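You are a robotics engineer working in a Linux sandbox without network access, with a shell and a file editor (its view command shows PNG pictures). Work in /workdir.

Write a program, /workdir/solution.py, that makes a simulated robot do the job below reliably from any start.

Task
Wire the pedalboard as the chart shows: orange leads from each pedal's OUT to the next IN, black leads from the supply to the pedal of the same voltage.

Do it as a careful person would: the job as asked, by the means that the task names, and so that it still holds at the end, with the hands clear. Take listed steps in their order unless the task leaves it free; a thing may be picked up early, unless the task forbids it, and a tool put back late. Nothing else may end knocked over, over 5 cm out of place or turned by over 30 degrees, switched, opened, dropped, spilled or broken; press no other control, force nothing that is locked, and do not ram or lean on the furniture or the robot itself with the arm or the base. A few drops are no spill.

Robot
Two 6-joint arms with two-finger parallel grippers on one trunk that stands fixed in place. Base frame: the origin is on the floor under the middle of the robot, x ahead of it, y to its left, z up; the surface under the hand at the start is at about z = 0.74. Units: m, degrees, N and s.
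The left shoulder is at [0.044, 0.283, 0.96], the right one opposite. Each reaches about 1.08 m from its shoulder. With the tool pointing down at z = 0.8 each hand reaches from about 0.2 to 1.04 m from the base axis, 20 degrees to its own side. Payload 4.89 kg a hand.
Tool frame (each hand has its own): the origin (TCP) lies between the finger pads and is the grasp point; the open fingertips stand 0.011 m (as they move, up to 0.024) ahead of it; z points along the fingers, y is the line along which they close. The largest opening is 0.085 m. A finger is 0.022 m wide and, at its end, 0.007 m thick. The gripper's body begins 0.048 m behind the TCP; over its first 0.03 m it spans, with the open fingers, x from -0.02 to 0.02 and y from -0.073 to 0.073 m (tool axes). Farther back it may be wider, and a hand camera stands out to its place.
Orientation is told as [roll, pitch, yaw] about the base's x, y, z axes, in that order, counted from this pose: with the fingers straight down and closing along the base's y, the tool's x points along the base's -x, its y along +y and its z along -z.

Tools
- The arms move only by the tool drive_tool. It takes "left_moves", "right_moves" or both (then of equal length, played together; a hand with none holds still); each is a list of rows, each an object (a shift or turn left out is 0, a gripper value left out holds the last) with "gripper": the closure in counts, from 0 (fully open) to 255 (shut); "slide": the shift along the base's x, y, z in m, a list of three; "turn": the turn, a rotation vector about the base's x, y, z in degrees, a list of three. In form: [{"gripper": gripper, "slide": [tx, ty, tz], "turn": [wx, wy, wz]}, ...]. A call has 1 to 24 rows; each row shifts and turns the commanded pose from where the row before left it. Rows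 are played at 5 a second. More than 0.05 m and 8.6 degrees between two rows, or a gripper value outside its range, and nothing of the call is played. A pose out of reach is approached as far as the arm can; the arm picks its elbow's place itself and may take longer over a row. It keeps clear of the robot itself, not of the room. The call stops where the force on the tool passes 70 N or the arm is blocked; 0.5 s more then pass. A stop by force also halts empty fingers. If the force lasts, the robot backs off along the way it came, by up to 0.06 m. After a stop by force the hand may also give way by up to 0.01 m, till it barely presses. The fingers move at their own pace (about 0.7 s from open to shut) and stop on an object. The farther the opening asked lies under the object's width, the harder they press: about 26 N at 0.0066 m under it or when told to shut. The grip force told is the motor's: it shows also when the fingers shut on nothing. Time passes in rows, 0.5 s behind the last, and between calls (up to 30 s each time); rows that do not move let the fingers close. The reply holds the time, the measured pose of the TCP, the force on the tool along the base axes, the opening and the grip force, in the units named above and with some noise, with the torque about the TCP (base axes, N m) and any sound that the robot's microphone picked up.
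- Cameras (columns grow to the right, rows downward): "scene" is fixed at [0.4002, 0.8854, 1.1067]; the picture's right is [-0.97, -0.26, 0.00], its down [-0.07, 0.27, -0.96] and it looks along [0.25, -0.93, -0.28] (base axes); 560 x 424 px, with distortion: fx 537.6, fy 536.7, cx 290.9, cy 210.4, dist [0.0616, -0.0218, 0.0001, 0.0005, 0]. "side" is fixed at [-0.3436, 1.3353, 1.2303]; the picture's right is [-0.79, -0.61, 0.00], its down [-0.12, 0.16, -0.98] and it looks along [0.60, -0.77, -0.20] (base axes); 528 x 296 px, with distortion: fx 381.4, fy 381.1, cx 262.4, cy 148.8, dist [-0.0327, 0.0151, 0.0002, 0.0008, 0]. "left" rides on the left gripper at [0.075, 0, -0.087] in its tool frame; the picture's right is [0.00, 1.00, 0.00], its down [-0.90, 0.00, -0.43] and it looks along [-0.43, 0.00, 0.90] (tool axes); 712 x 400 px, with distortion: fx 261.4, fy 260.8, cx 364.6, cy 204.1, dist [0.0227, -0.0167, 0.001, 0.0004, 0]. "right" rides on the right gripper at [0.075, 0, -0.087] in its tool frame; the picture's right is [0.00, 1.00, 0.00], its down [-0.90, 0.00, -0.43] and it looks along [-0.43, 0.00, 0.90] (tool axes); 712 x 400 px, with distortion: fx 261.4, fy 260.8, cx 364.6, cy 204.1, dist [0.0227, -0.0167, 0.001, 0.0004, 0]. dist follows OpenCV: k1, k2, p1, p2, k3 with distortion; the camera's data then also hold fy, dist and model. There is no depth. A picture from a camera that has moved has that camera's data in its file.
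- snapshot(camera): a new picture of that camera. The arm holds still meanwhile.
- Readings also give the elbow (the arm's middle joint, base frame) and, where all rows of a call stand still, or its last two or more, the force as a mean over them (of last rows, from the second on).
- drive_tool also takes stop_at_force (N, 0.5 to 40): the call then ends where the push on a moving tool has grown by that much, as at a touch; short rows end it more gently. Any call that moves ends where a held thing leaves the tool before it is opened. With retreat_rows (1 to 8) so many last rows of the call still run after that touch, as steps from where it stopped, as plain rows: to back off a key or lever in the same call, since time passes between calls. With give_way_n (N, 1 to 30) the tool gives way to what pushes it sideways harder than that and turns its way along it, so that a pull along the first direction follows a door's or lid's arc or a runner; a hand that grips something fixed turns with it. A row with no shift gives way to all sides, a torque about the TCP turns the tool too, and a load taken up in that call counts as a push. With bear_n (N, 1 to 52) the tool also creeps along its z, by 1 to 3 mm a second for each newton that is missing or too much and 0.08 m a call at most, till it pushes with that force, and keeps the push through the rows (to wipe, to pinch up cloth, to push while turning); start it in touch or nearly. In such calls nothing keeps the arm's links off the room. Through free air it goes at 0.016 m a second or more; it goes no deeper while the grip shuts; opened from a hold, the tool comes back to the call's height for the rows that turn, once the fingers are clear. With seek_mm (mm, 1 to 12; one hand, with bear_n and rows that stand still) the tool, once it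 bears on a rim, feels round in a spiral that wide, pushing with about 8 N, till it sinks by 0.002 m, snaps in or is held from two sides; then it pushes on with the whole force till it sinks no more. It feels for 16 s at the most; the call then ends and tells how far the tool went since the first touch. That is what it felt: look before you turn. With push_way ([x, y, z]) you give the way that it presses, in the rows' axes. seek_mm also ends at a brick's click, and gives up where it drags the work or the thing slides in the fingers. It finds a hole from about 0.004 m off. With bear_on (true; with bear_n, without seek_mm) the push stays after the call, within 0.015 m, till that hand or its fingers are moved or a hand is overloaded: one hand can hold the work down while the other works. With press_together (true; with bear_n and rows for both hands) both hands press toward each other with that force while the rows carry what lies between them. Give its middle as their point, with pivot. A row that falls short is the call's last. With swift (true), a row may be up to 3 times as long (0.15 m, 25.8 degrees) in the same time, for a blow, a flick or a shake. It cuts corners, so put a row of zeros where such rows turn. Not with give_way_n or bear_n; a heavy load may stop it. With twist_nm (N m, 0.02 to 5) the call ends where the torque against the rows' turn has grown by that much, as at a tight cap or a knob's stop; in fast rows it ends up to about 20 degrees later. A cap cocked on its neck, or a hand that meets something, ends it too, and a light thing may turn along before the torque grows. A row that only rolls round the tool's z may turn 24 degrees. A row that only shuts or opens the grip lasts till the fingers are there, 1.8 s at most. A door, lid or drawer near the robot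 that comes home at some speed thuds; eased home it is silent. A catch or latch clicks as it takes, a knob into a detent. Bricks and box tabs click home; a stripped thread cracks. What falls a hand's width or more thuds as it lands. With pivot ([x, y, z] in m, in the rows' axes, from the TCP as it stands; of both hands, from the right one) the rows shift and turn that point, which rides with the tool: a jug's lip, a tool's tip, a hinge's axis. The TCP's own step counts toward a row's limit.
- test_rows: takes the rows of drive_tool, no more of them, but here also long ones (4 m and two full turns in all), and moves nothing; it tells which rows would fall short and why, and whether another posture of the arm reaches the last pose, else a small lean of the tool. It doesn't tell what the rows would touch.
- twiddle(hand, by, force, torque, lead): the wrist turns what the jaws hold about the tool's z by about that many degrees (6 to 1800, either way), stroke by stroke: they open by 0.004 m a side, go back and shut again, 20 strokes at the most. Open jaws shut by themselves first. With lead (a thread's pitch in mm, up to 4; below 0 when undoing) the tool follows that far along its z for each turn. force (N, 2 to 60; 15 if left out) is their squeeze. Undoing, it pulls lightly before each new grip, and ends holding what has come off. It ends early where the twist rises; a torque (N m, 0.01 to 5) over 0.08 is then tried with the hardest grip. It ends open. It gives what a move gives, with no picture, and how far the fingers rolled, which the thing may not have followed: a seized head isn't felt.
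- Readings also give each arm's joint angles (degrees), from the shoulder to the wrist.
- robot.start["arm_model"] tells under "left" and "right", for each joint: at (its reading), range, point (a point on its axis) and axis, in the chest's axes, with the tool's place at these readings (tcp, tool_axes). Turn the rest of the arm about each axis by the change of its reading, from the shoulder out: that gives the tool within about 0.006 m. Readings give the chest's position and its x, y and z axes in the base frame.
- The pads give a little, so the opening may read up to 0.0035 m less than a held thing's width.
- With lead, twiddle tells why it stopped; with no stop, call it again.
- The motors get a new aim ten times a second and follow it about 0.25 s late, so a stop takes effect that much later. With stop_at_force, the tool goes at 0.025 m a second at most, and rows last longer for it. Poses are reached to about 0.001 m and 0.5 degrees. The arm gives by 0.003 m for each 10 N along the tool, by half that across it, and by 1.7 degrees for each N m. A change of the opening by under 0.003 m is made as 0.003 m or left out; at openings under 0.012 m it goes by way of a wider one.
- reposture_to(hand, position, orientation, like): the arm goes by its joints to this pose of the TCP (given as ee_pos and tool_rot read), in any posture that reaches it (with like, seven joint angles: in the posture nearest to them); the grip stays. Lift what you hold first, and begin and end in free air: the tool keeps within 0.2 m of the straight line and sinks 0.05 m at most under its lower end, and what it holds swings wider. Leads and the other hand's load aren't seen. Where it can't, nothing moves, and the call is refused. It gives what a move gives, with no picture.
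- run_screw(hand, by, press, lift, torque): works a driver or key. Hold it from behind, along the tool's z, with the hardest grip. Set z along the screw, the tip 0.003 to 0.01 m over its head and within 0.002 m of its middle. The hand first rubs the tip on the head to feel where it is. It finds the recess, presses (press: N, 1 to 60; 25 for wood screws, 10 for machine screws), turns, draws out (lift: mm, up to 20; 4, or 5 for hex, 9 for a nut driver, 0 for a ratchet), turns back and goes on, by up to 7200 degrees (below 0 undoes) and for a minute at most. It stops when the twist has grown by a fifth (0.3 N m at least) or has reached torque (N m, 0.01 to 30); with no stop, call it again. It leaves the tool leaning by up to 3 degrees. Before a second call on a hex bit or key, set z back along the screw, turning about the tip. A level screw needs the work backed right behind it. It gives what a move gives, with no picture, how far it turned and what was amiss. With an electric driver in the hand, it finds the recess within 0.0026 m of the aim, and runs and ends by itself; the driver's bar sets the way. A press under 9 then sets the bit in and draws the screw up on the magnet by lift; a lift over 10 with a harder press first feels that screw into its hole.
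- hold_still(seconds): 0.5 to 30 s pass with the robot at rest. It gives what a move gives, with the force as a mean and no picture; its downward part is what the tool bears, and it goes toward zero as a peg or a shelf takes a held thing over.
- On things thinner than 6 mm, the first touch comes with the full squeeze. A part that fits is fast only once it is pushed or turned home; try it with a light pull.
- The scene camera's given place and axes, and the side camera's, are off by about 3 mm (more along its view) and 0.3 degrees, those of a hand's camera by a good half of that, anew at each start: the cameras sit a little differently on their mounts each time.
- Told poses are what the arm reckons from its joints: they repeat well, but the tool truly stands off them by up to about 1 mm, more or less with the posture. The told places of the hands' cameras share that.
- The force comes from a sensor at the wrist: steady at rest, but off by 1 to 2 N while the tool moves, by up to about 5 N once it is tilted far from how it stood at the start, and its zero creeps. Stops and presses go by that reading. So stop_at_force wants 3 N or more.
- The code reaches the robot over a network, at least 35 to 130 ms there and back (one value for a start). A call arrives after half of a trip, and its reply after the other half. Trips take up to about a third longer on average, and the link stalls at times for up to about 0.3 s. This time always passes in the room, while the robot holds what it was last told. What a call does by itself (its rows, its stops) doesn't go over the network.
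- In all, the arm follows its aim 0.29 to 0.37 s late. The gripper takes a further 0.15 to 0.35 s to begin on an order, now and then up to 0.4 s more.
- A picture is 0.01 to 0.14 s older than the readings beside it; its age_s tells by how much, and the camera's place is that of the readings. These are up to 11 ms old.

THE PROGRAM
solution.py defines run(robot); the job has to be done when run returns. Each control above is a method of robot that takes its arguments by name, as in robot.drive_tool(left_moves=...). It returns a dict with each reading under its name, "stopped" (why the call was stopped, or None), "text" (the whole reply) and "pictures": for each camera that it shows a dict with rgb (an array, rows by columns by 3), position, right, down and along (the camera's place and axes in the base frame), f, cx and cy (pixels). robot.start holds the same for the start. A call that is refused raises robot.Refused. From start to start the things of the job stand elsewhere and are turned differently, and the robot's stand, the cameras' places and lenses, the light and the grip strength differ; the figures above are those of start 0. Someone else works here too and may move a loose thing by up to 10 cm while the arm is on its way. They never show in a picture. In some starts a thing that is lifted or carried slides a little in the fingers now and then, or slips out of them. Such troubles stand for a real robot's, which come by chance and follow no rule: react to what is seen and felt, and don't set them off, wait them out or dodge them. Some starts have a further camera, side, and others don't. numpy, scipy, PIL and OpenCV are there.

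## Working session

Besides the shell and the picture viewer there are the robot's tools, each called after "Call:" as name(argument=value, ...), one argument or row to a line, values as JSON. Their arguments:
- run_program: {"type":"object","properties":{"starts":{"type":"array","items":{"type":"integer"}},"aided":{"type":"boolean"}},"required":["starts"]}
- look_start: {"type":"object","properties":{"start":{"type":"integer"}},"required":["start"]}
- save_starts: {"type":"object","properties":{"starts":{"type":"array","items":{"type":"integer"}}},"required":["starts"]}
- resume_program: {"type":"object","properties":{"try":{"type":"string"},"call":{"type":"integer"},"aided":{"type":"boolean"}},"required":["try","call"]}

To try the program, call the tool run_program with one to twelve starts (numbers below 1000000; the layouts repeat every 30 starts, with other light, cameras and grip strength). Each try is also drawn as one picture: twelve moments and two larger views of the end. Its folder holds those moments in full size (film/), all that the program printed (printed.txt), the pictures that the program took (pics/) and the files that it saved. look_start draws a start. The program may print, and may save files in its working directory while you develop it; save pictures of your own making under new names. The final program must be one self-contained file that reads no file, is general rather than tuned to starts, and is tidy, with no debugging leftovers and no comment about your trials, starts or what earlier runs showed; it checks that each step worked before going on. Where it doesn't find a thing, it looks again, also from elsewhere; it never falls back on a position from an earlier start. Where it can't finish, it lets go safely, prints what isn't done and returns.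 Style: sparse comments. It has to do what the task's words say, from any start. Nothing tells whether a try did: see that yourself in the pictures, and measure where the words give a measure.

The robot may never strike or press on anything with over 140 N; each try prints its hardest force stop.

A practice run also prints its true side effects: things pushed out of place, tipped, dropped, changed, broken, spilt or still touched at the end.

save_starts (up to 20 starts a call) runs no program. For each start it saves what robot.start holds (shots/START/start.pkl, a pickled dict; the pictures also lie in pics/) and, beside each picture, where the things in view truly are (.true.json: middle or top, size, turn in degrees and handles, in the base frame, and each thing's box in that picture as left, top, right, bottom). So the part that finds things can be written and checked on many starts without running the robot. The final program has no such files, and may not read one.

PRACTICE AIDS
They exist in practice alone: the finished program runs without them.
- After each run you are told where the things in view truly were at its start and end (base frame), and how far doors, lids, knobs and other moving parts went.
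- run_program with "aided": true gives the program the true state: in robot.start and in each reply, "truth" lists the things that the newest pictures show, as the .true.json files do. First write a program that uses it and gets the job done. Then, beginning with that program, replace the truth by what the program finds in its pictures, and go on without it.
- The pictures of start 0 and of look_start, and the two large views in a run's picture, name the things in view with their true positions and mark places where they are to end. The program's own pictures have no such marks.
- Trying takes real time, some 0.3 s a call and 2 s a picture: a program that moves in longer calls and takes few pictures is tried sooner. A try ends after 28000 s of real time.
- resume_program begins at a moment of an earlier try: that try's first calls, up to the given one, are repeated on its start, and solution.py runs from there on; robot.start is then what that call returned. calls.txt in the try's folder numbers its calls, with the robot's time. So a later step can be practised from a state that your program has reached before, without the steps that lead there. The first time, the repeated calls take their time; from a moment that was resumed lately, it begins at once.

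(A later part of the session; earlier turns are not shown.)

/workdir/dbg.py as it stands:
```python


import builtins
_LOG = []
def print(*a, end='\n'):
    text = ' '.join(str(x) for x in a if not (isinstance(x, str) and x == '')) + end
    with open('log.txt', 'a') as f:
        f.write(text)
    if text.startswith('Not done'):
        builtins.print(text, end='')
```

```bash
cd /workdir && cat build.sh && wc -l vis.py arm.py dbg.py && diff tmp/vis_v8.py vis.py; diff tmp/arm_v8.py arm.py
```

```text
#!/bin/bash
cd /workdir
if [ "$1" = final ]; then cat vis.py arm.py | grep -v '#dbg' | sed 's/  #real$//' > solution.py; else cat vis.py arm.py $1 | grep -v '#real$' > solution.py; fi
python3 -m pyflakes solution.py 2>/dev/null || python3 -c "import ast;ast.parse(open('solution.py').read())"
  499 vis.py
  681 arm.py
   10 dbg.py
 1190 total
361a362,369
> def obstructed(view, plug):
>     """Whether one fingertip closing on a plug would meet something thick, or both a cable that crosses it."""
>     along, beside = np.meshgrid(np.linspace(-0.013, 0.01, 24), np.linspace(0.0105, 0.0175, 8))
>     tips = np.array([plug.point(along, side * beside) for side in (-1, 1)])
>     busy = view.at(view.maps.max(0), tips) > 0.8
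>     return (busy & (view.at(view.wood, tips) < 0.5)).sum() > 10 or busy.sum((1, 2)).min() > 2
> 
> 
6a7
> AWKWARD = 2.5
299c300
<         """Costs 0 on a plug that lies free, 0.3 beside or on a cable, and more than a cable grip where blocked."""
---
>         """Costs 0 on a plug that lies free, 0.3 beside or on a cable, and more than AWKWARD where it is blocked."""
351a353,354
>             if plug and grip.cost < AWKWARD and obstructed(view, plug):
>                 raise Setback('something lies where the fingers would close')
585c588
<         awkward = len(grips) < 2 or max(grip.cost for grip in grips.values()) > 2.5
---
>         awkward = len(grips) < 2 or max(grip.cost for grip in grips.values()) > AWKWARD
589c592,593
<                 return self.park(self.best_grip(lead, lead.ends if len(grips) == 2 else [None]))
---
>                 covered = [end for end in grips if grips[end].cost > AWKWARD and self.retries(end.place)]
>                 return self.park(self.best_grip(lead, covered or (lead.ends if len(grips) == 2 else [None])))
```

```bash
cd /workdir && cat arm.py
```

```text
FINGERTIP = 0.0243
GRIP_BACK = 0.017
CARRY = 0.076
HOVER = 0.13
AWKWARD = 2.5
OPEN, READY, SHUT = 0, 190, 255
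STILL = [{}]

# The chart's wires as (kind, right jack, left jack); slots count leftward from the middle of a pedal's face.
CHART = {
    'FUZZ OUT to CHORUS IN': (PATCH, jack_offset('CHORUS', 1), jack_offset('FUZZ', -1)),
    'CHORUS OUT to ECHO IN': (PATCH, jack_offset('ECHO', 1), jack_offset('CHORUS', -1)),
    'ECHO OUT to AMP IN': (PATCH, jack_offset('AMP', 0), jack_offset('ECHO', -1)),
    'SUPPLY to ECHO': (POWER, jack_offset('ECHO', 0), jack_offset('SUPPLY', 0)),
    'SUPPLY to CHORUS': (POWER, jack_offset('SUPPLY', -1), jack_offset('CHORUS', 0)),
    'SUPPLY to FUZZ': (POWER, jack_offset('SUPPLY', 1), jack_offset('FUZZ', 0))}


class Setback(Exception):
    """A step did not work; the hands let go and the table is looked at afresh."""


class NotFound(Setback):
    """The next look is taken from somewhere else."""


@dataclass
class Grip:
    """A place to take a lead: by a plug's body or, where back is not 0, by the cable that far behind the plug."""
    lead: Lead
    kind: Kind
    place: np.ndarray
    yaw: float
    back: float
    cost: float
    flip: float = 0.0
    level: float = 0.0
    slack: np.ndarray = None


def shoulder_room(places):
    """How far places lie outside the zones before the shoulders, where neither hand gets down to the table."""
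    return np.hypot(places[..., 0] - 0.06, abs(places[..., 1]) - 0.42) - 0.282


class Arm:
    def __init__(self, robot, side):
        self.robot, self.side = robot, side
        self.sign = 1 if side == 'left' else -1
        self.reply = robot.start
        self.mount = np.zeros(3)
        self.board_bias = np.zeros(3)
        self.held = None

    def read(self, name):
        return np.array(self.reply[f'{self.side}_{name}'], float)

    @property
    def place(self):
        return self.read('ee_pos')

    @property
    def width(self):
        return float(self.read('grip_width'))

    @property
    def attitude(self):
        return Rotation.from_euler('xyz', self.read('tool_rot'), degrees=True)

    @property
    def yaw(self):
        return self.wrist_yaw(self.place, np.radians(self.read('tool_rot')[2]), 181)

    @property
    def holding(self):
        return self.held is not None and (self.held.back or self.width > self.held.kind.radius)

    def reaches(self, place):
        x, y = place[0], place[1] * self.sign
        return np.hypot(x - 0.06, y - 0.42) < 0.88 and np.hypot(x, y) > 0.27 and y > -0.36 and shoulder_room(place) > 0

    def wrist_yaw(self, place, yaw, limit=158):
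        """The yaw as the wrist has to wind to it there, or None where the wrist cannot."""
        straight = np.arctan2(place[1] - 0.283 * self.sign, place[0] - 0.044)
        turn = wrap(yaw - straight)
        return straight + turn if abs(turn) < np.radians(limit) else None

    def rows(self, place, yaw=None, pitch=0.0, step=0.048):
        now = np.append(self.attitude.as_euler('xyz')[:2], self.yaw)
        goal = np.array([0, pitch, self.yaw if yaw is None else yaw])
        shift = place - self.place
        count = int(np.ceil(max(np.linalg.norm(shift) / step, np.abs(goal - now).sum() / np.radians(8), 1)))
        poses = Rotation.from_euler('xyz', np.linspace(now, goal, count + 1))
        turns = (poses[1:] * poses[:-1].inv()).as_rotvec(degrees=True)
        return [{'slide': (shift / count).tolist(), 'turn': turn.tolist()} for turn in turns]

    def drive(self, rows, **options):
        for i in range(0, len(rows), 24):
            self.reply = self.robot.drive_tool(**{self.side + '_moves': rows[i:i + 24]}, **options)
            if self.reply['stopped']:
                return False
        return True

    def go(self, place, height, yaw=None, pitch=0.0, step=0.048, **options):
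        return self.drive(self.rows(np.append(place[:2], TABLE + height), yaw, pitch, step) + STILL, **options)

    def shift(self, way, step=0.003, **options):
        count = max(1, int(np.ceil(np.linalg.norm(way) / step)))
        return self.drive([{'slide': (way / count).tolist()}] * count, **options)

    def grip(self, closure, **options):
        return self.drive([{'gripper': closure}] + STILL, **options)

    def look(self):
        pic = dict(self.robot.snapshot(camera=self.side)['pictures'][self.side])
        for key in ('position', 'right', 'down', 'along'):
            pic[key] = np.array(pic[key], float)
        pic['position'] = pic['position'] + self.mount @ [pic['right'], pic['down'], pic['along']]
        return pic

    def carry(self, place, height=CARRY, yaw=None, force=7):
        arrived = self.go(place, height, yaw, step=0.02, stop_at_force=force)
        if not self.holding:
            raise Setback('the plug slipped out of the fingers')
        if not arrived:
            raise Setback('the cable caught')

    def facing(self, place, yaw):
        """The wrist's yaw that brings the held plug nearest to this heading there."""
        turned = (self.wrist_yaw(place, yaw + self.held.flip + np.radians(d)) for d in (0, 25, -25, 50, -50))
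        return next(yaw for yaw in turned if yaw is not None)

    def release(self):
        self.grip(READY)
        self.held = None
        self.go(self.place, HOVER + 0.03)

    def withdraw(self):
        """Leaves a seated plug straight upward till no loop of cable can still hang on the fingers."""
        self.grip(READY)
        self.held = None
        place, yaw = self.place, self.yaw
        for turn in (0.7, -0.7, 0):
            if self.go(place, 0.25, stop_at_force=12):
                return
            print(' HOOKED', self.place.round(3), end='')  #dbg
            self.go(place, max(self.place[2] - TABLE - 0.03, 0.11), yaw + turn, step=0.01, stop_at_force=12)

    def put_down(self):
        if self.holding:
            self.go(self.place, self.held.level + 0.0005, step=0.005, stop_at_force=4)
        self.release()


class Job:
    def __init__(self, robot):
        self.robot = robot
        self.arms = [Arm(robot, 'left'), Arm(robot, 'right')]
        self.pose = self.pattern = self.view = self.trouble = None
        self.filled = set()
        self.leads = {PATCH: [], POWER: []}
        self.tried = []
        self.moves = Counter()

    def at(self, offset, front, height=0.0):
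        return at_board(self.pose, offset, front, height)

    def on_board(self, place):
        """(offset along the board, distance in front of its faces) of a place."""
        way = place[..., :2] - self.pose[:2]
        return way @ heading(self.pose[2] + np.pi / 2)[:2], -way @ heading(self.pose[2])[:2]

    def move_both(self, places, grip, pitch=0.0):
        moves = [arm.rows(place, 0.0, pitch) for arm, place in zip(self.arms, places)]
        count = max(map(len, moves)) + 1
        for rows in moves:
            rows += STILL * (count - len(rows))
            rows[0]['gripper'] = grip
        for i in range(0, count, 24):
            reply = self.robot.drive_tool(left_moves=moves[0][i:i + 24], right_moves=moves[1][i:i + 24])
        for arm in self.arms:
            arm.reply = reply

    def calibrate(self, near):
        """Finds how each hand camera sits from its fingers, seen twice alike over bare wood."""
        seen = {arm: [] for arm in self.arms}
        for i in range(8):
            self.move_both([np.array([near + 0.015 * (i % 2), arm.sign * (0.2 + 0.025 * i), TABLE + 0.16])
                            for arm in self.arms], OPEN)
            for arm in list(seen):
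                marks = np.array(finger_marks(arm.look()))
                alike = [old for old in seen[arm] if np.abs(old - marks).max() < 0.002]
                seen[arm].append(marks)
                if alike:
                    arm.mount = mount_error((alike[0] + marks) / 2)
                    del seen[arm]
            if not seen:
                return

    def measure_board(self, attempt):
        self.move_both([np.array([0.55 + 0.1 * (0, 1, -1)[attempt % 3], arm.sign * 0.22, TABLE + 0.35])
                        for arm in self.arms], OPEN)
        score, rough = find_board([arm.look() for arm in self.arms])
        if score < 1.8:
            raise NotFound('the pedalboard was not found')
        self.calibrate(max(rough[0] - 0.38, 0.3))
        pics = {arm: [] for arm in self.arms}
        for offsets in ((0.30, -0.03), (0.17, -0.17), (0.03, -0.30)):
            self.move_both([at_board(rough, offset, 0.08 + 0.01 * (attempt % 3), 0.115) for offset in offsets],
                           OPEN, np.radians(-35))
            for arm, offset in zip(self.arms, offsets):
                if abs(offset) < 0.2:
                    pics[arm].append(arm.look())
        poses, agreeing = zip(*(fit_board(pics[arm], rough) for arm in self.arms))
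        print(*[p.round(4) for p in poses], agreeing, [a.mount.round(4).tolist() for a in self.arms])  #dbg
        if min(agreeing) < 9:
            raise NotFound('the jacks were not found')
        self.pose = np.mean(poses, 0)
        for arm, pose in zip(self.arms, poses):
            arm.board_bias = pose - self.pose

    def look_down(self, front, aside=0.0):
        self.move_both([self.at(0.27 + aside, front, 0.29), self.at(-0.2 + aside, front, 0.29)], READY)
        return [arm.look() for arm in self.arms]

    def follow_board(self):
        """Looks down on the board and takes note of how it has been moved; gives the pictures."""
        for _ in range(3):
            pics = self.look_down(-0.015)
            if self.pattern is None:
                self.pattern = board_print(pics, self.pose)
            pose, likeness = track_board(self.pattern, pics, self.pose)
            if likeness < 0.92:
                pose, likeness = track_board(self.pattern, pics, search_board(self.pattern, pics, self.pose))
            if likeness < 0.5:
                self.pose = self.pattern = None
                raise NotFound('the pedalboard was lost from sight')
            moved = np.abs((pose - self.pose) * [1, 1, 0.25]).max()
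            if moved > 0.001: print('board', ((pose - self.pose) * [1e3, 1e3, 250]).round(1), round(likeness, 2))  #dbg
            self.pose = pose
            if moved < 0.008:
                break
        return pics

    def hidden(self):
        return [box_corners(self.pose, (-0.258, 0.27), (0.009, -0.3), (0, 0.016)),
                box_corners(self.pose, (-0.25, 0.262), (0.002, -0.3), (0, 0.08))]

    def survey(self, aside=0.0):
        pics = self.follow_board()
        self.check_seated(pics)
        if aside:
            pics = self.look_down(0.04, aside)
        self.read_table(pics + self.look_down(0.27, aside))

    def check_seated(self, pics):
        view = TableView(pics, self.pose[:2] - [0.2, 0.3], self.pose[:2] + [0.08, 0.3], height=JACK_HEIGHT + 0.002)
        aside, front = np.meshgrid(np.linspace(-0.003, 0.003, 5), np.linspace(0.013, 0.026, 7))
        for kind, *jacks in CHART.values():
            for jack in self.filled.intersection(jacks):
                if view.at(view.maps[kind.colour], self.at(jack + aside, front)).mean() < 0.3:
                    print('UNSEATED', jack)  #dbg
                    self.filled.remove(jack)

    def read_table(self, pics):
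        x, y = self.pose[:2]
        view = self.view = TableView(pics, (x - 0.43, y - 0.58), (x + 0.18, y + 0.62), self.hidden())
        wood_around = cv2.blur(view.wood, (140, 140))
        for kind in (PATCH, POWER):
            wires = [wire[1:] for wire in CHART.values() if wire[0] is kind]
            seated = {
                jack: Plug(kind, view.apparent(self.at(jack, kind.shoulder, JACK_HEIGHT)), self.pose[2], jack=jack)
                for wire in wires for jack in wire if jack in self.filled}
            plugs = [plug for plug in find_plugs(view, kind) if view.at(wood_around, plug.place[None])[0] > 0.15
                     and all(np.linalg.norm(plug.place - other.place) > 0.016 for other in seated.values())]
            open_wires = [wire for wire in wires if not self.filled.issuperset(wire)]
            anchors = [seated[jack] for wire in open_wires for jack in wire if jack in seated]
            plugs = anchors + plugs[:2 * len(open_wires) + 2 - len(anchors)]
            self.leads[kind] = pair_up(view, plugs, len(open_wires), self.leads[kind])

    def loose(self, kind):
        """The leads that are not plugged in at all, from right to left."""
        leads = [lead for lead in self.leads[kind] if all(end.jack is None for end in lead.ends)]
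        return sorted(leads, key=lambda lead: np.mean([self.on_board(end.place)[0] for end in lead.ends]))

    def cramped(self, place, yaw):
        """Whether no hand reaches there, or the board or a seated plug leaves it no room."""
        offset, front = self.on_board(place)
        corner = np.array([max(abs(offset - 0.006) - 0.256, 0), max(front, 0)])
        across = abs(np.sin(yaw - self.pose[2] + np.arctan2(*corner) * np.sign(offset)))
        return (not any(arm.reaches(place) for arm in self.arms) or np.linalg.norm(corner) < 0.03 + 0.026 * across
                or front < 0.075 and any(abs(offset - jack) < 0.04 for jack in self.filled))

    def retries(self, place):
        return sum(np.linalg.norm(place - old) < 0.012 for old in self.tried)

    def body_grip(self, lead, plug):
        """Costs 0 on a plug that lies free, 0.3 beside or on a cable, and more than AWKWARD where it is blocked."""
        pads = np.meshgrid(np.linspace(-0.011, 0.011, 9), [-0.018, -0.013, 0.013, 0.018])
        fingers = plug.point(*np.reshape(pads, (2, -1)))
        others = [end.point(np.linspace(-end.kind.tail, end.kind.shoulder + end.kind.pin, 25))
                  for leads in self.leads.values() for other in leads for end in other.ends
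                  if end is not plug and end.jack is None]
        blocked = bool(others) and cKDTree(np.vstack(others)).query(fingers)[0].min() < 0.004
        tight, retries = crowded(self.view, plug), self.retries(plug.place)
        cost = 0.3 * tight + 0.7 * retries + 3 * (blocked or tight and retries > 0)
        return Grip(lead, plug.kind, plug.place, plug.yaw, 0.0, np.inf if self.cramped(plug.place, plug.yaw) else cost)

    def cable_grips(self, lead, plug):
        """Grips on the cable that leads to a plug; with None for the plug, to the end that was not seen."""
        kind = lead.ends[0].kind
        path = lead.cable_from(plug) if plug else lead.cable[::-1]
        unseen = 0 if plug else kind.cable - 0.005 * len(path)
        room = self.view.room([(lead.cable, 0.006)])
        grips = []
        for i in range(4, min(len(path) - 3, int((0.19 - unseen) / 0.005)), 2):
            way = path[i - 3] - path[i + 3]
            yaw, back = np.arctan2(way[1], way[0]), unseen + kind.tail + 0.005 * i
            if not self.cramped(path[i], yaw):
                strand = np.linalg.norm(path[abs(np.arange(len(path)) - i) > 8] - path[i], axis=1).min(initial=1)
                squeeze = max(0.022 - min(self.view.at(room, path[i][None])[0], strand), 0)
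< truncated lines 324-413 >
        aside, front = self.on_board(arm.place)
        if front < 0.15:
            arm.carry(self.at(min(aside, 0.38), 0.18), height)
        place = self.at(offset, 0.105 + back)
        arm.carry(self.at(offset - 0.03, 0.235 + back), height, arm.facing(place, self.pose[2]))
        arm.go(self.at(offset, 0.185 + back), CARRY + 0.02, step=0.02)
        arm.carry(place)
        arm.put_down()

    def lay(self, arm, turn, cost, away=0.0):
        """Lays what is held, turned so from the board's heading, on the free spot of least cost(offset, front).

        The hand ends at least the distance away from where the plug lay.
        """
        grip, yaw = arm.held, self.pose[2] + turn
        kind = grip.kind
        offset, front = np.reshape(np.meshgrid(np.arange(-0.4, 0.42, 0.01), np.arange(0.09, 0.345, 0.01)), (2, -1))
        places = self.at(offset, front)[:, :2]
        own = min(grip.lead.ends, key=lambda end: np.linalg.norm(end.place - grip.place) + (end.jack is not None))
        cable = grip.lead.cable_from(own)
        room = self.view.room(own.outline() + [(cable[:30], 0.006)] if own.jack is None else [])
        hands = places - min(grip.back, 0.08) * heading(yaw)[:2]
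        total = cost(offset, front) + 4 * np.maximum(away - np.linalg.norm(hands - own.place, axis=1), 0)
        for along, need in ((-kind.tail, 0.014), (0, 0.03), (kind.shoulder + kind.pin / 2, 0.014)):
            total += 12 * np.maximum(need - self.view.at(room, places + along * heading(yaw)[:2]), 0)
        total += 12 * np.maximum(0.012 - np.minimum(shoulder_room(places), shoulder_room(hands)), 0)
        if kind is POWER:
            # A plug laid across the far half of its own cable is later dragged along by the other plug.
            routes = np.linspace(grip.place, hands, 40)
            total += 0.12 * (cKDTree(cable[len(cable) // 2:]).query(routes)[0].min(0) < 0.006)
        place = hands[total.argmin()]
        print(' ->', (np.array(self.on_board(place)) * 100).round(), end='')  #dbg
        if not arm.go(place, CARRY, arm.facing(place, yaw), step=0.02, stop_at_force=5): print(' taut', end='')  #dbg
        arm.go(place, CARRY, arm.facing(place, yaw), step=0.02, stop_at_force=5)  #real
        arm.put_down()

    def sideways(self, arm, side):
        """A turn that lays a held black plug along the board without twisting its thin cable."""
        turn = arm.yaw - self.pose[2]
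        turn -= np.sign(turn) * arm.held.flip
        return np.clip(turn, -1.75, 1.75) if abs(turn) > 0.7 else 1.2 * side

    def park(self, grip):
        """Moves a black plug to a free spot beyond where the orange leads hang."""
        print('\npark', end='')  #dbg
        aside, _ = self.on_board(grip.place + min(grip.back, 0.08) * heading(grip.yaw)[:2])
        arm = self.pick(grip, self.at(aside, 0.3))
        self.lift(arm)
        self.lay(arm, self.sideways(arm, 1), lambda offset, front: (
            0.8 * abs(offset - aside) + abs(front - 0.33) + 3 * np.maximum(0.27 - front, 0)), grip.back + 0.06)

    @staticmethod
    def waiting_cost(kind, first, second, offset, front):
        """How badly a lead's free plug lies while its other plug goes into the first jack; 0 where it lies well."""
        aside = (offset - first) * np.sign(second - first)
        distance = np.hypot(aside, front)
        if kind is PATCH:
            return np.maximum(0.045 - aside, 0) + np.maximum(0.085 - front, 0) + np.maximum(distance - 0.29, 0)
        return np.maximum(0.24 - front * np.minimum(1, 0.29 / distance), 0)

    def stage(self, arm, first, second):
        """Lays what is held where its plug can wait for the second jack."""
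        kind, side = arm.held.kind, np.sign(second - first)
        turn, aside, ahead = (0.6 * side, 0.1, 0.13) if kind is PATCH else (self.sideways(arm, side), 0.07, 0.27)
        self.lay(arm, turn, lambda offset, front: (4 * self.waiting_cost(kind, first, second, offset, front)
                                                   + 0.5 * np.hypot(offset - first - side * aside, front - ahead)))

    def sight(self, arm, pose, jack):
        """Looks along the held plug; gives where the jack shows, and the hand's offset and pitch that level it."""
        kind, pic = arm.held.kind, arm.look()
        drop = arm.held.level - kind.radius
        forward, _, down = (arm.attitude.as_matrix() * [1, 1, -1]).T
        slide, depth, tilt = read_grip(pic, arm.place, forward, down, kind, drop)
        print(f' grip {slide * 1e3:.1f},{(drop - depth) * 1e3:.1f},{np.degrees(tilt):.1f}', end='')  #dbg
        if not (-15 < np.degrees(tilt) < 9 and 0.011 < slide + kind.shoulder < 0.026):
            raise Setback('the plug sits askew in the fingers')
        ahead = kind.shoulder + kind.pin + slide * np.cos(tilt) - depth * np.sin(tilt)
        above = slide * np.sin(tilt) + depth * np.cos(tilt)
        spots = np.transpose(dark_spots(pic, pose, jack, 0.014)) - [jack, JACK_HEIGHT]
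        spots = spots[np.linalg.norm(spots, axis=1) < 0.006]
        print(' hole', (spots * 1e3).round(1).tolist(), end='')  #dbg
        aside, rise = spots[0] if len(spots) else (0, 0)
        return aside, ahead, above + 0.5 * rise, tilt

    def push_in(self, arm, mouth, inward):
        """Pushes the held plug in by small steps, yielding sideways, till it snaps home or is felt to be blocked."""
        kind = arm.held.kind
        rest = arm.read('ft_force')
        arm.shift((kind.pin + 0.014) * inward, stop_at_force=8)
        log = []  #dbg
        for _ in range(18):
            depth, force = (arm.place - mouth) @ inward, arm.read('ft_force') - rest
            push = -force @ inward
            log.append(f'{depth * 1e3:.0f}:{push:.0f}')  #dbg
            if 'snap' in arm.reply['text']:
                print(' in', *(log[:5] if depth > 0.02 and int(log[0].split(':')[0]) < 6 else log[:1]), log[-1], 'max', max(int(l.split(':')[1]) for l in log), end='')  #dbg
                arm.shift(0.001 * inward)
                arm.shift(-0.0002 * np.clip((rest - arm.read('ft_force')) @ inward, 0, 20) * inward)
                print(' F', (arm.read('ft_force') - rest).round(1), 'at', ((arm.place - mouth)[1:] * 1e3 - [inward[1] * depth * 1e3, 0]).round(1), end='')  #dbg
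                return True
            most = 17 if kind is POWER else np.interp(depth, (0.004, 0.014, 0.017), (8, 12, 22))
            if push > most or depth > kind.pin + 0.008:
                break
            across = np.clip((force + push * inward) * [0.0001, 0.0001, 0.0002], -0.001, 0.001)
            step = 0.001 if kind is PATCH and depth < 0.004 else 0.005 if push < 5 and depth > 0.01 else 0.003
            arm.shift(step * inward + across * step / max(step, 0.003))
        print(' BLOCKED', *log, 'F', force.round(), 'at', ((arm.place - mouth)[1:] * 1e3 - [inward[1] * depth * 1e3, 0]).round(1), end='')  #dbg
        arm.look()  #dbg
        arm.shift(-((arm.place - mouth) @ inward + 0.012) * inward, step=0.005, stop_at_force=25)
        if depth > kind.pin + 0.004:
            raise Setback('the board gave way')
        return False

    def insert(self, arm, jack):
        pose = self.pose + arm.board_bias
        inward = heading(pose[2])
        for probe in (0.001, 0.003, -0.001):
            self.lift(arm)
            arm.carry(self.at(jack, 0.1), yaw=pose[2])
            aside, ahead, above, pitch = self.sight(arm, pose, jack)
            arm.carry(at_board(pose, jack + aside, ahead + 0.012))
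            before, height = at_board(pose, jack + aside, ahead + 0.009), JACK_HEIGHT + probe + above
            for _ in range(2):
                if not arm.go(before, height, pose[2], pitch, 0.005, stop_at_force=6):
                    raise Setback('something is in the way of the jack')
            if self.push_in(arm, at_board(pose, jack + aside, ahead, height), inward):
                self.filled.add(jack)
                return arm.withdraw()
        self.moves['blocked'] += 1
        raise Setback('the plug would not go in')

    def plug_in(self, grip, jack, other):
        """Takes a plug to its jack or, if it cannot be held fit for that, lays it out better."""
        goal = self.at(jack, 0.03)
        arm = self.pick(grip, goal)
        try:
            if not grip.back and not grip.flip and arm.reaches(goal) and arm.width < 2 * grip.kind.radius + 0.002:
                return self.insert(arm, jack)
        except Setback as setback:
            print(' SETBACK', setback, end='')  #dbg
            self.trouble = setback
            if not arm.holding:
                raise
        self.lift(arm)
        self.stage(arm, other, jack)

    def make_way(self, lead, right, left):
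        """Moves another lead out from where this orange one will hang; tells whether there was one."""
        near = [(other, [end]) for other in self.loose(POWER) for end in other.ends
                if self.on_board(end.place)[1] < 0.245]
        if near and self.moves['park'] < 10:
            self.moves['park'] += 1
            grips = itertools.starmap(self.best_grip, near)
            self.park(min(grips, key=lambda grip: grip.cost // 1 - self.on_board(grip.place)[1]))
            return True
        for other in self.loose(PATCH):
            offset, front = self.on_board(np.array([end.place for end in other.ends]))
            if other is not lead and np.any((offset > right - 0.028) & (offset < left + 0.028) & (front < 0.22)):
                if self.moves['shift'] < 2:
                    self.moves['shift'] += 1
                    print('\nshift', end='')  #dbg
                    self.spread(other, right - 0.14)
                    return True
        return False

    def start_wire(self, kind, right, left):
        """Makes the next move toward having a loose lead's first plug in."""
        leads = self.loose(kind)
        if not leads:
            raise NotFound(f'no loose {kind.name} lead was found')
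        lead = leads[-1 if kind is PATCH else self.moves['park'] // 3 % len(leads)]
        if kind is PATCH and self.make_way(lead, right, left):
            return
        grips = {end: self.body_grip(lead, end) for end in lead.ends}
        awkward = len(grips) < 2 or max(grip.cost for grip in grips.values()) > AWKWARD
        if kind is POWER and awkward:
            if self.moves['park'] % 3 < 2:
                self.moves['park'] += 1
                covered = [end for end in grips if grips[end].cost > AWKWARD and self.retries(end.place)]
                return self.park(self.best_grip(lead, covered or (lead.ends if len(grips) == 2 else [None])))
            self.moves['park'] += 1
            print('\nblind first', end='')  #dbg
            return self.plug_in(self.best_grip(lead, lead.ends), right, left)
        pinched = self.pinch(lead, lead.ends[0].place) is not None
        if kind is PATCH and (awkward or self.moves['spread'] < 1 + max(lead.crossed(), 3 * pinched)):
            self.moves['spread'] += 1
            print('\nspread', 'crossed' * lead.crossed(), end='')  #dbg
            offset = max(self.on_board(end.place)[0] for end in lead.ends)
            return self.spread(lead, np.clip(offset - 0.02, left, left + 0.17 * (left > 0.15)))

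        def cost(choice):
            waiting, first, second = choice
            (offset, front), (other, _) = (self.on_board(end.place) for end in (waiting, lead.other(waiting)))
            crossing = max((other - offset) * np.sign(second - first), 0)
            return (self.waiting_cost(kind, first, second, offset, front) + 0.5 * crossing * (kind is PATCH),
                    0.01 * grips[waiting].cost + 0.02 * grips[lead.other(waiting)].cost
                    + (0.004 * (first > second) - 0.1 * front) * (kind is POWER))

        choice = min(((end, *order) for end in lead.ends for order in ((right, left), (left, right))),
                     key=lambda choice: sum(cost(choice)))
        waiting, first, second = choice
        if cost(choice)[0] < 0.015 or self.moves['stage'] > 2:
            print(f'\nfirst {first:.3f}', (np.array(self.on_board(waiting.place)) * 100).round(), end='')  #dbg
            return self.plug_in(grips[lead.other(waiting)], first, second)
        self.moves['stage'] += 1
        print('\nstage', end='')  #dbg
        arm = self.pick(grips[waiting], self.at(second, 0.2))
        self.lift(arm)
        self.stage(arm, first, second)

    def finish_wire(self, kind, first, second):
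        lead = next(lead for lead in self.leads[kind] if any(end.jack == first for end in lead.ends))
        plug = next((end for end in lead.ends if end.jack is None), None)
        print(f'\nsecond {second:.3f}', end='')  #dbg
        if plug is None and not self.moves['search']:
            self.moves['search'] += 1
            raise NotFound('the free plug was not seen')
        self.plug_in(self.best_grip(lead, [plug]), second, first)

    def let_go(self):
        for arm in self.arms:
            if arm.holding:
                offset, front = self.on_board(arm.place)
                height = max(arm.place[2] - TABLE, CARRY)
                if front < 0.1:
                    arm.go(arm.place, height, step=0.02, stop_at_force=7)
                    arm.go(self.at(offset, 0.11), height, step=0.02, stop_at_force=7)
                arm.put_down()
            elif arm.held or arm.place[2] < TABLE + HOVER:
                arm.release()

    def missing(self):
        return [name for name, wire in CHART.items() if not self.filled.issuperset(wire[1:])]

    def wire_up(self):
        most = stalled = lost = 0
        while stalled < 40:
            try:
                if self.pose is None:
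                    self.measure_board(lost)
                self.survey((0, 0.07, -0.07)[lost % 3])
                if not self.missing():
                    return
                kind, right, left = CHART[self.missing()[0]]
                if self.filled.isdisjoint((right, left)):
                    self.start_wire(kind, right, left)
                else:
                    self.finish_wire(kind, *((right, left) if right in self.filled else (left, right)))
                lost = 0
            except (Setback, self.robot.Refused, ValueError) as setback:
                print(' SETBACK', repr(setback) if isinstance(setback, ValueError) else setback, end='')  #dbg
                # A ValueError comes from a picture that leaves nothing to fit, so it also calls for another look.
                lost += isinstance(setback, (NotFound, ValueError))
                self.trouble = setback
                self.let_go()
            stalled += 1
            if len(self.filled) > most:
                most, stalled = len(self.filled), 0
                self.tried.clear()
                self.moves.clear()


def run(robot):
    job = Job(robot)
    job.wire_up()
    print()  #dbg
    if job.missing():
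        print(f'Not done: {"; ".join(job.missing())}. Last setback: {job.trouble}.')
```

```bash
cd /workdir && ./build.sh dbg.py && cat dbg.py && sed -n 322,415p arm.py
```

```text
import builtins
_LOG = []
def print(*a, end='\n'):
    text = ' '.join(str(x) for x in a if not (isinstance(x, str) and x == '')) + end
    with open('log.txt', 'a') as f:
        f.write(text)
    if text.startswith('Not done'):
        builtins.print(text, end='')
                strand = np.linalg.norm(path[abs(np.arange(len(path)) - i) > 8] - path[i], axis=1).min(initial=1)
                squeeze = max(0.022 - min(self.view.at(room, path[i][None])[0], strand), 0)
                grips.append(Grip(lead, kind, path[i], yaw, back, 1 + 3 * back + 60 * squeeze + self.retries(path[i])))
        return grips

    def best_grip(self, lead, plugs, bias=lambda grip: 0):
        grips = [self.body_grip(lead, plug) for plug in plugs if plug]
        grips += [grip for plug in plugs for grip in self.cable_grips(lead, plug)]
        grips = [grip for grip in grips if grip.cost < np.inf]
        if not grips:
            raise NotFound('there is no place to take the lead by')
        return min(grips, key=lambda grip: grip.cost + bias(grip))

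    def pick(self, grip, goal):
        """Takes a lead with the arm that suits the grip and the goal best, and gives that arm."""
        arm, idle = sorted(self.arms, reverse=True, key=lambda arm: (
            arm.reaches(grip.place), arm.reaches(goal), arm.wrist_yaw(grip.place, grip.yaw) is not None,
            arm.sign * (grip.place[1] + goal[1])))
        kind = grip.kind
        self.tried.append(grip.place)
        grip.flip = 0.0 if arm.wrist_yaw(grip.place, grip.yaw) is not None else np.pi
        yaw = arm.wrist_yaw(grip.place, grip.yaw + grip.flip)
        idle.go(np.array([0.36, 0.5 * idle.sign]), 0.32)
        arm.go(grip.place + 0.02 * heading(yaw)[:2], HOVER, yaw)
        grip.slack = arm.read('ft_force')
        view = TableView([arm.look()], grip.place - 0.1, grip.place + 0.1, self.hidden())
        if grip.back:
            found, gap = find_cable(view, kind, grip.place, grip.yaw), 0.0004
        else:
            plug = next((plug for plug in find_plugs(view, kind) if np.linalg.norm(plug.place - grip.place) < 0.015
                         and abs(wrap(plug.yaw - grip.yaw)) < 0.5), None)
            if plug and grip.cost < AWKWARD and obstructed(view, plug):
                raise Setback('something lies where the fingers would close')
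            # A plug that would not go in is taken farther back, which keeps the fingers off the pedal's face.
            behind = GRIP_BACK + 0.003 * (self.moves['blocked'] % 2)
            found = plug and (plug.point(kind.shoulder - behind), plug.yaw)
            gap = 0.0035 if plug and crowded(view, plug) else 0.0012
        if not found:
            raise Setback('the lead is no longer there')
        spot, level = found[0], FINGERTIP + gap
        arm.go(spot, level + 0.045, yaw + wrap(found[1] - grip.yaw))
        arm.go(spot, level + 0.015, step=0.01, stop_at_force=8)
        arm.go(spot, level, step=0.005, stop_at_force=5)
        if not arm.grip(SHUT, stop_at_force=10):
            print(f' {arm.side[0]}@ c{grip.cost:.1f}', arm.read('ft_force'), arm.width, end='')  #dbg
            raise Setback('the fingers could not close')
        grip.level = arm.place[2] - TABLE
        arm.held = grip
        o, f = self.on_board(spot)  #dbg
        print(f' {arm.side[0]}@{o*100:.0f},{f*100:.0f},{np.degrees(grip.yaw):.0f} c{grip.cost:.1f}', f'cable{grip.back:.2f}' * bool(grip.back), 'flip' * bool(grip.flip), f'z{(grip.level - level) * 1e3:.0f}' * bool(abs(grip.level - level) > 0.0015), f'w{arm.width * 1e3:.1f}' * (abs(arm.width - 2 * kind.radius) > 0.001), end='')  #dbg
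        if not arm.holding:
            raise Setback('the fingers missed the plug')
        return arm

    def lift(self, arm):
        """Raises what is held and brings it out to where it can swing clear of the board."""
        arm.carry(arm.place)
        offset, front = self.on_board(arm.place)
        if front < 0.08:
            arm.carry(self.at(offset, 0.085))

    def pinch(self, lead, place):
        """Where a lead's cable, followed from this place, may run under an end of the board; None if it keeps clear."""
        offset, front = self.on_board(lead.cable)
        under = np.flatnonzero((abs(abs(offset - 0.006) - 0.225) < 0.047) & (front < 0.017))
        start = np.linalg.norm(lead.cable - place, axis=1).argmin()
        return lead.cable[under[abs(under - start).argmin()]] if len(under) else None

    def pull_free(self, arm, pinch):
        """Draws a cable from under the board; a steep pull eases the board off it where a flat one would drag it."""
        grip = arm.held
        print(' pinch', (np.array(self.on_board(pinch)) * 100).round(), end='')  #dbg
        slope = 0.4 * heading(self.pose[2] + np.sign(self.on_board(pinch)[0]) * np.radians(98))[:2]
        low = max(0.85 * np.linalg.norm(grip.place - pinch), 0.1)
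        for height in (low, max(0.345 - grip.back, low)):
            arm.carry(pinch + height * slope, height, force=22)
        print(f' F{np.linalg.norm(arm.read("ft_force") - grip.slack):.0f}', end='')  #dbg
        if np.linalg.norm(arm.read('ft_force') - grip.slack) > 7:
            arm.go(pinch + low * slope, low, step=0.01)
            raise Setback('the cable is stuck under the board')
        arm.carry(pinch + (height + 0.04) * slope, height + 0.04, force=15)

    def spread(self, lead, offset):
        """Lifts a whole orange lead free and lays it out open, the plug that it is lifted by facing the board here."""
        grip = self.best_grip(lead, lead.ends, lambda grip: -5 * self.on_board(grip.place)[1])
        back = min(grip.back, 0.06)
        arm = self.pick(grip, self.at(offset, 0.105))
        height, pinch = 0.3 - grip.back, self.pinch(lead, grip.place)
        if pinch is None:
            arm.carry(arm.place, height, force=15)
        else:
            self.pull_free(arm, pinch)
        aside, front = self.on_board(arm.place)
        if front < 0.15:
```

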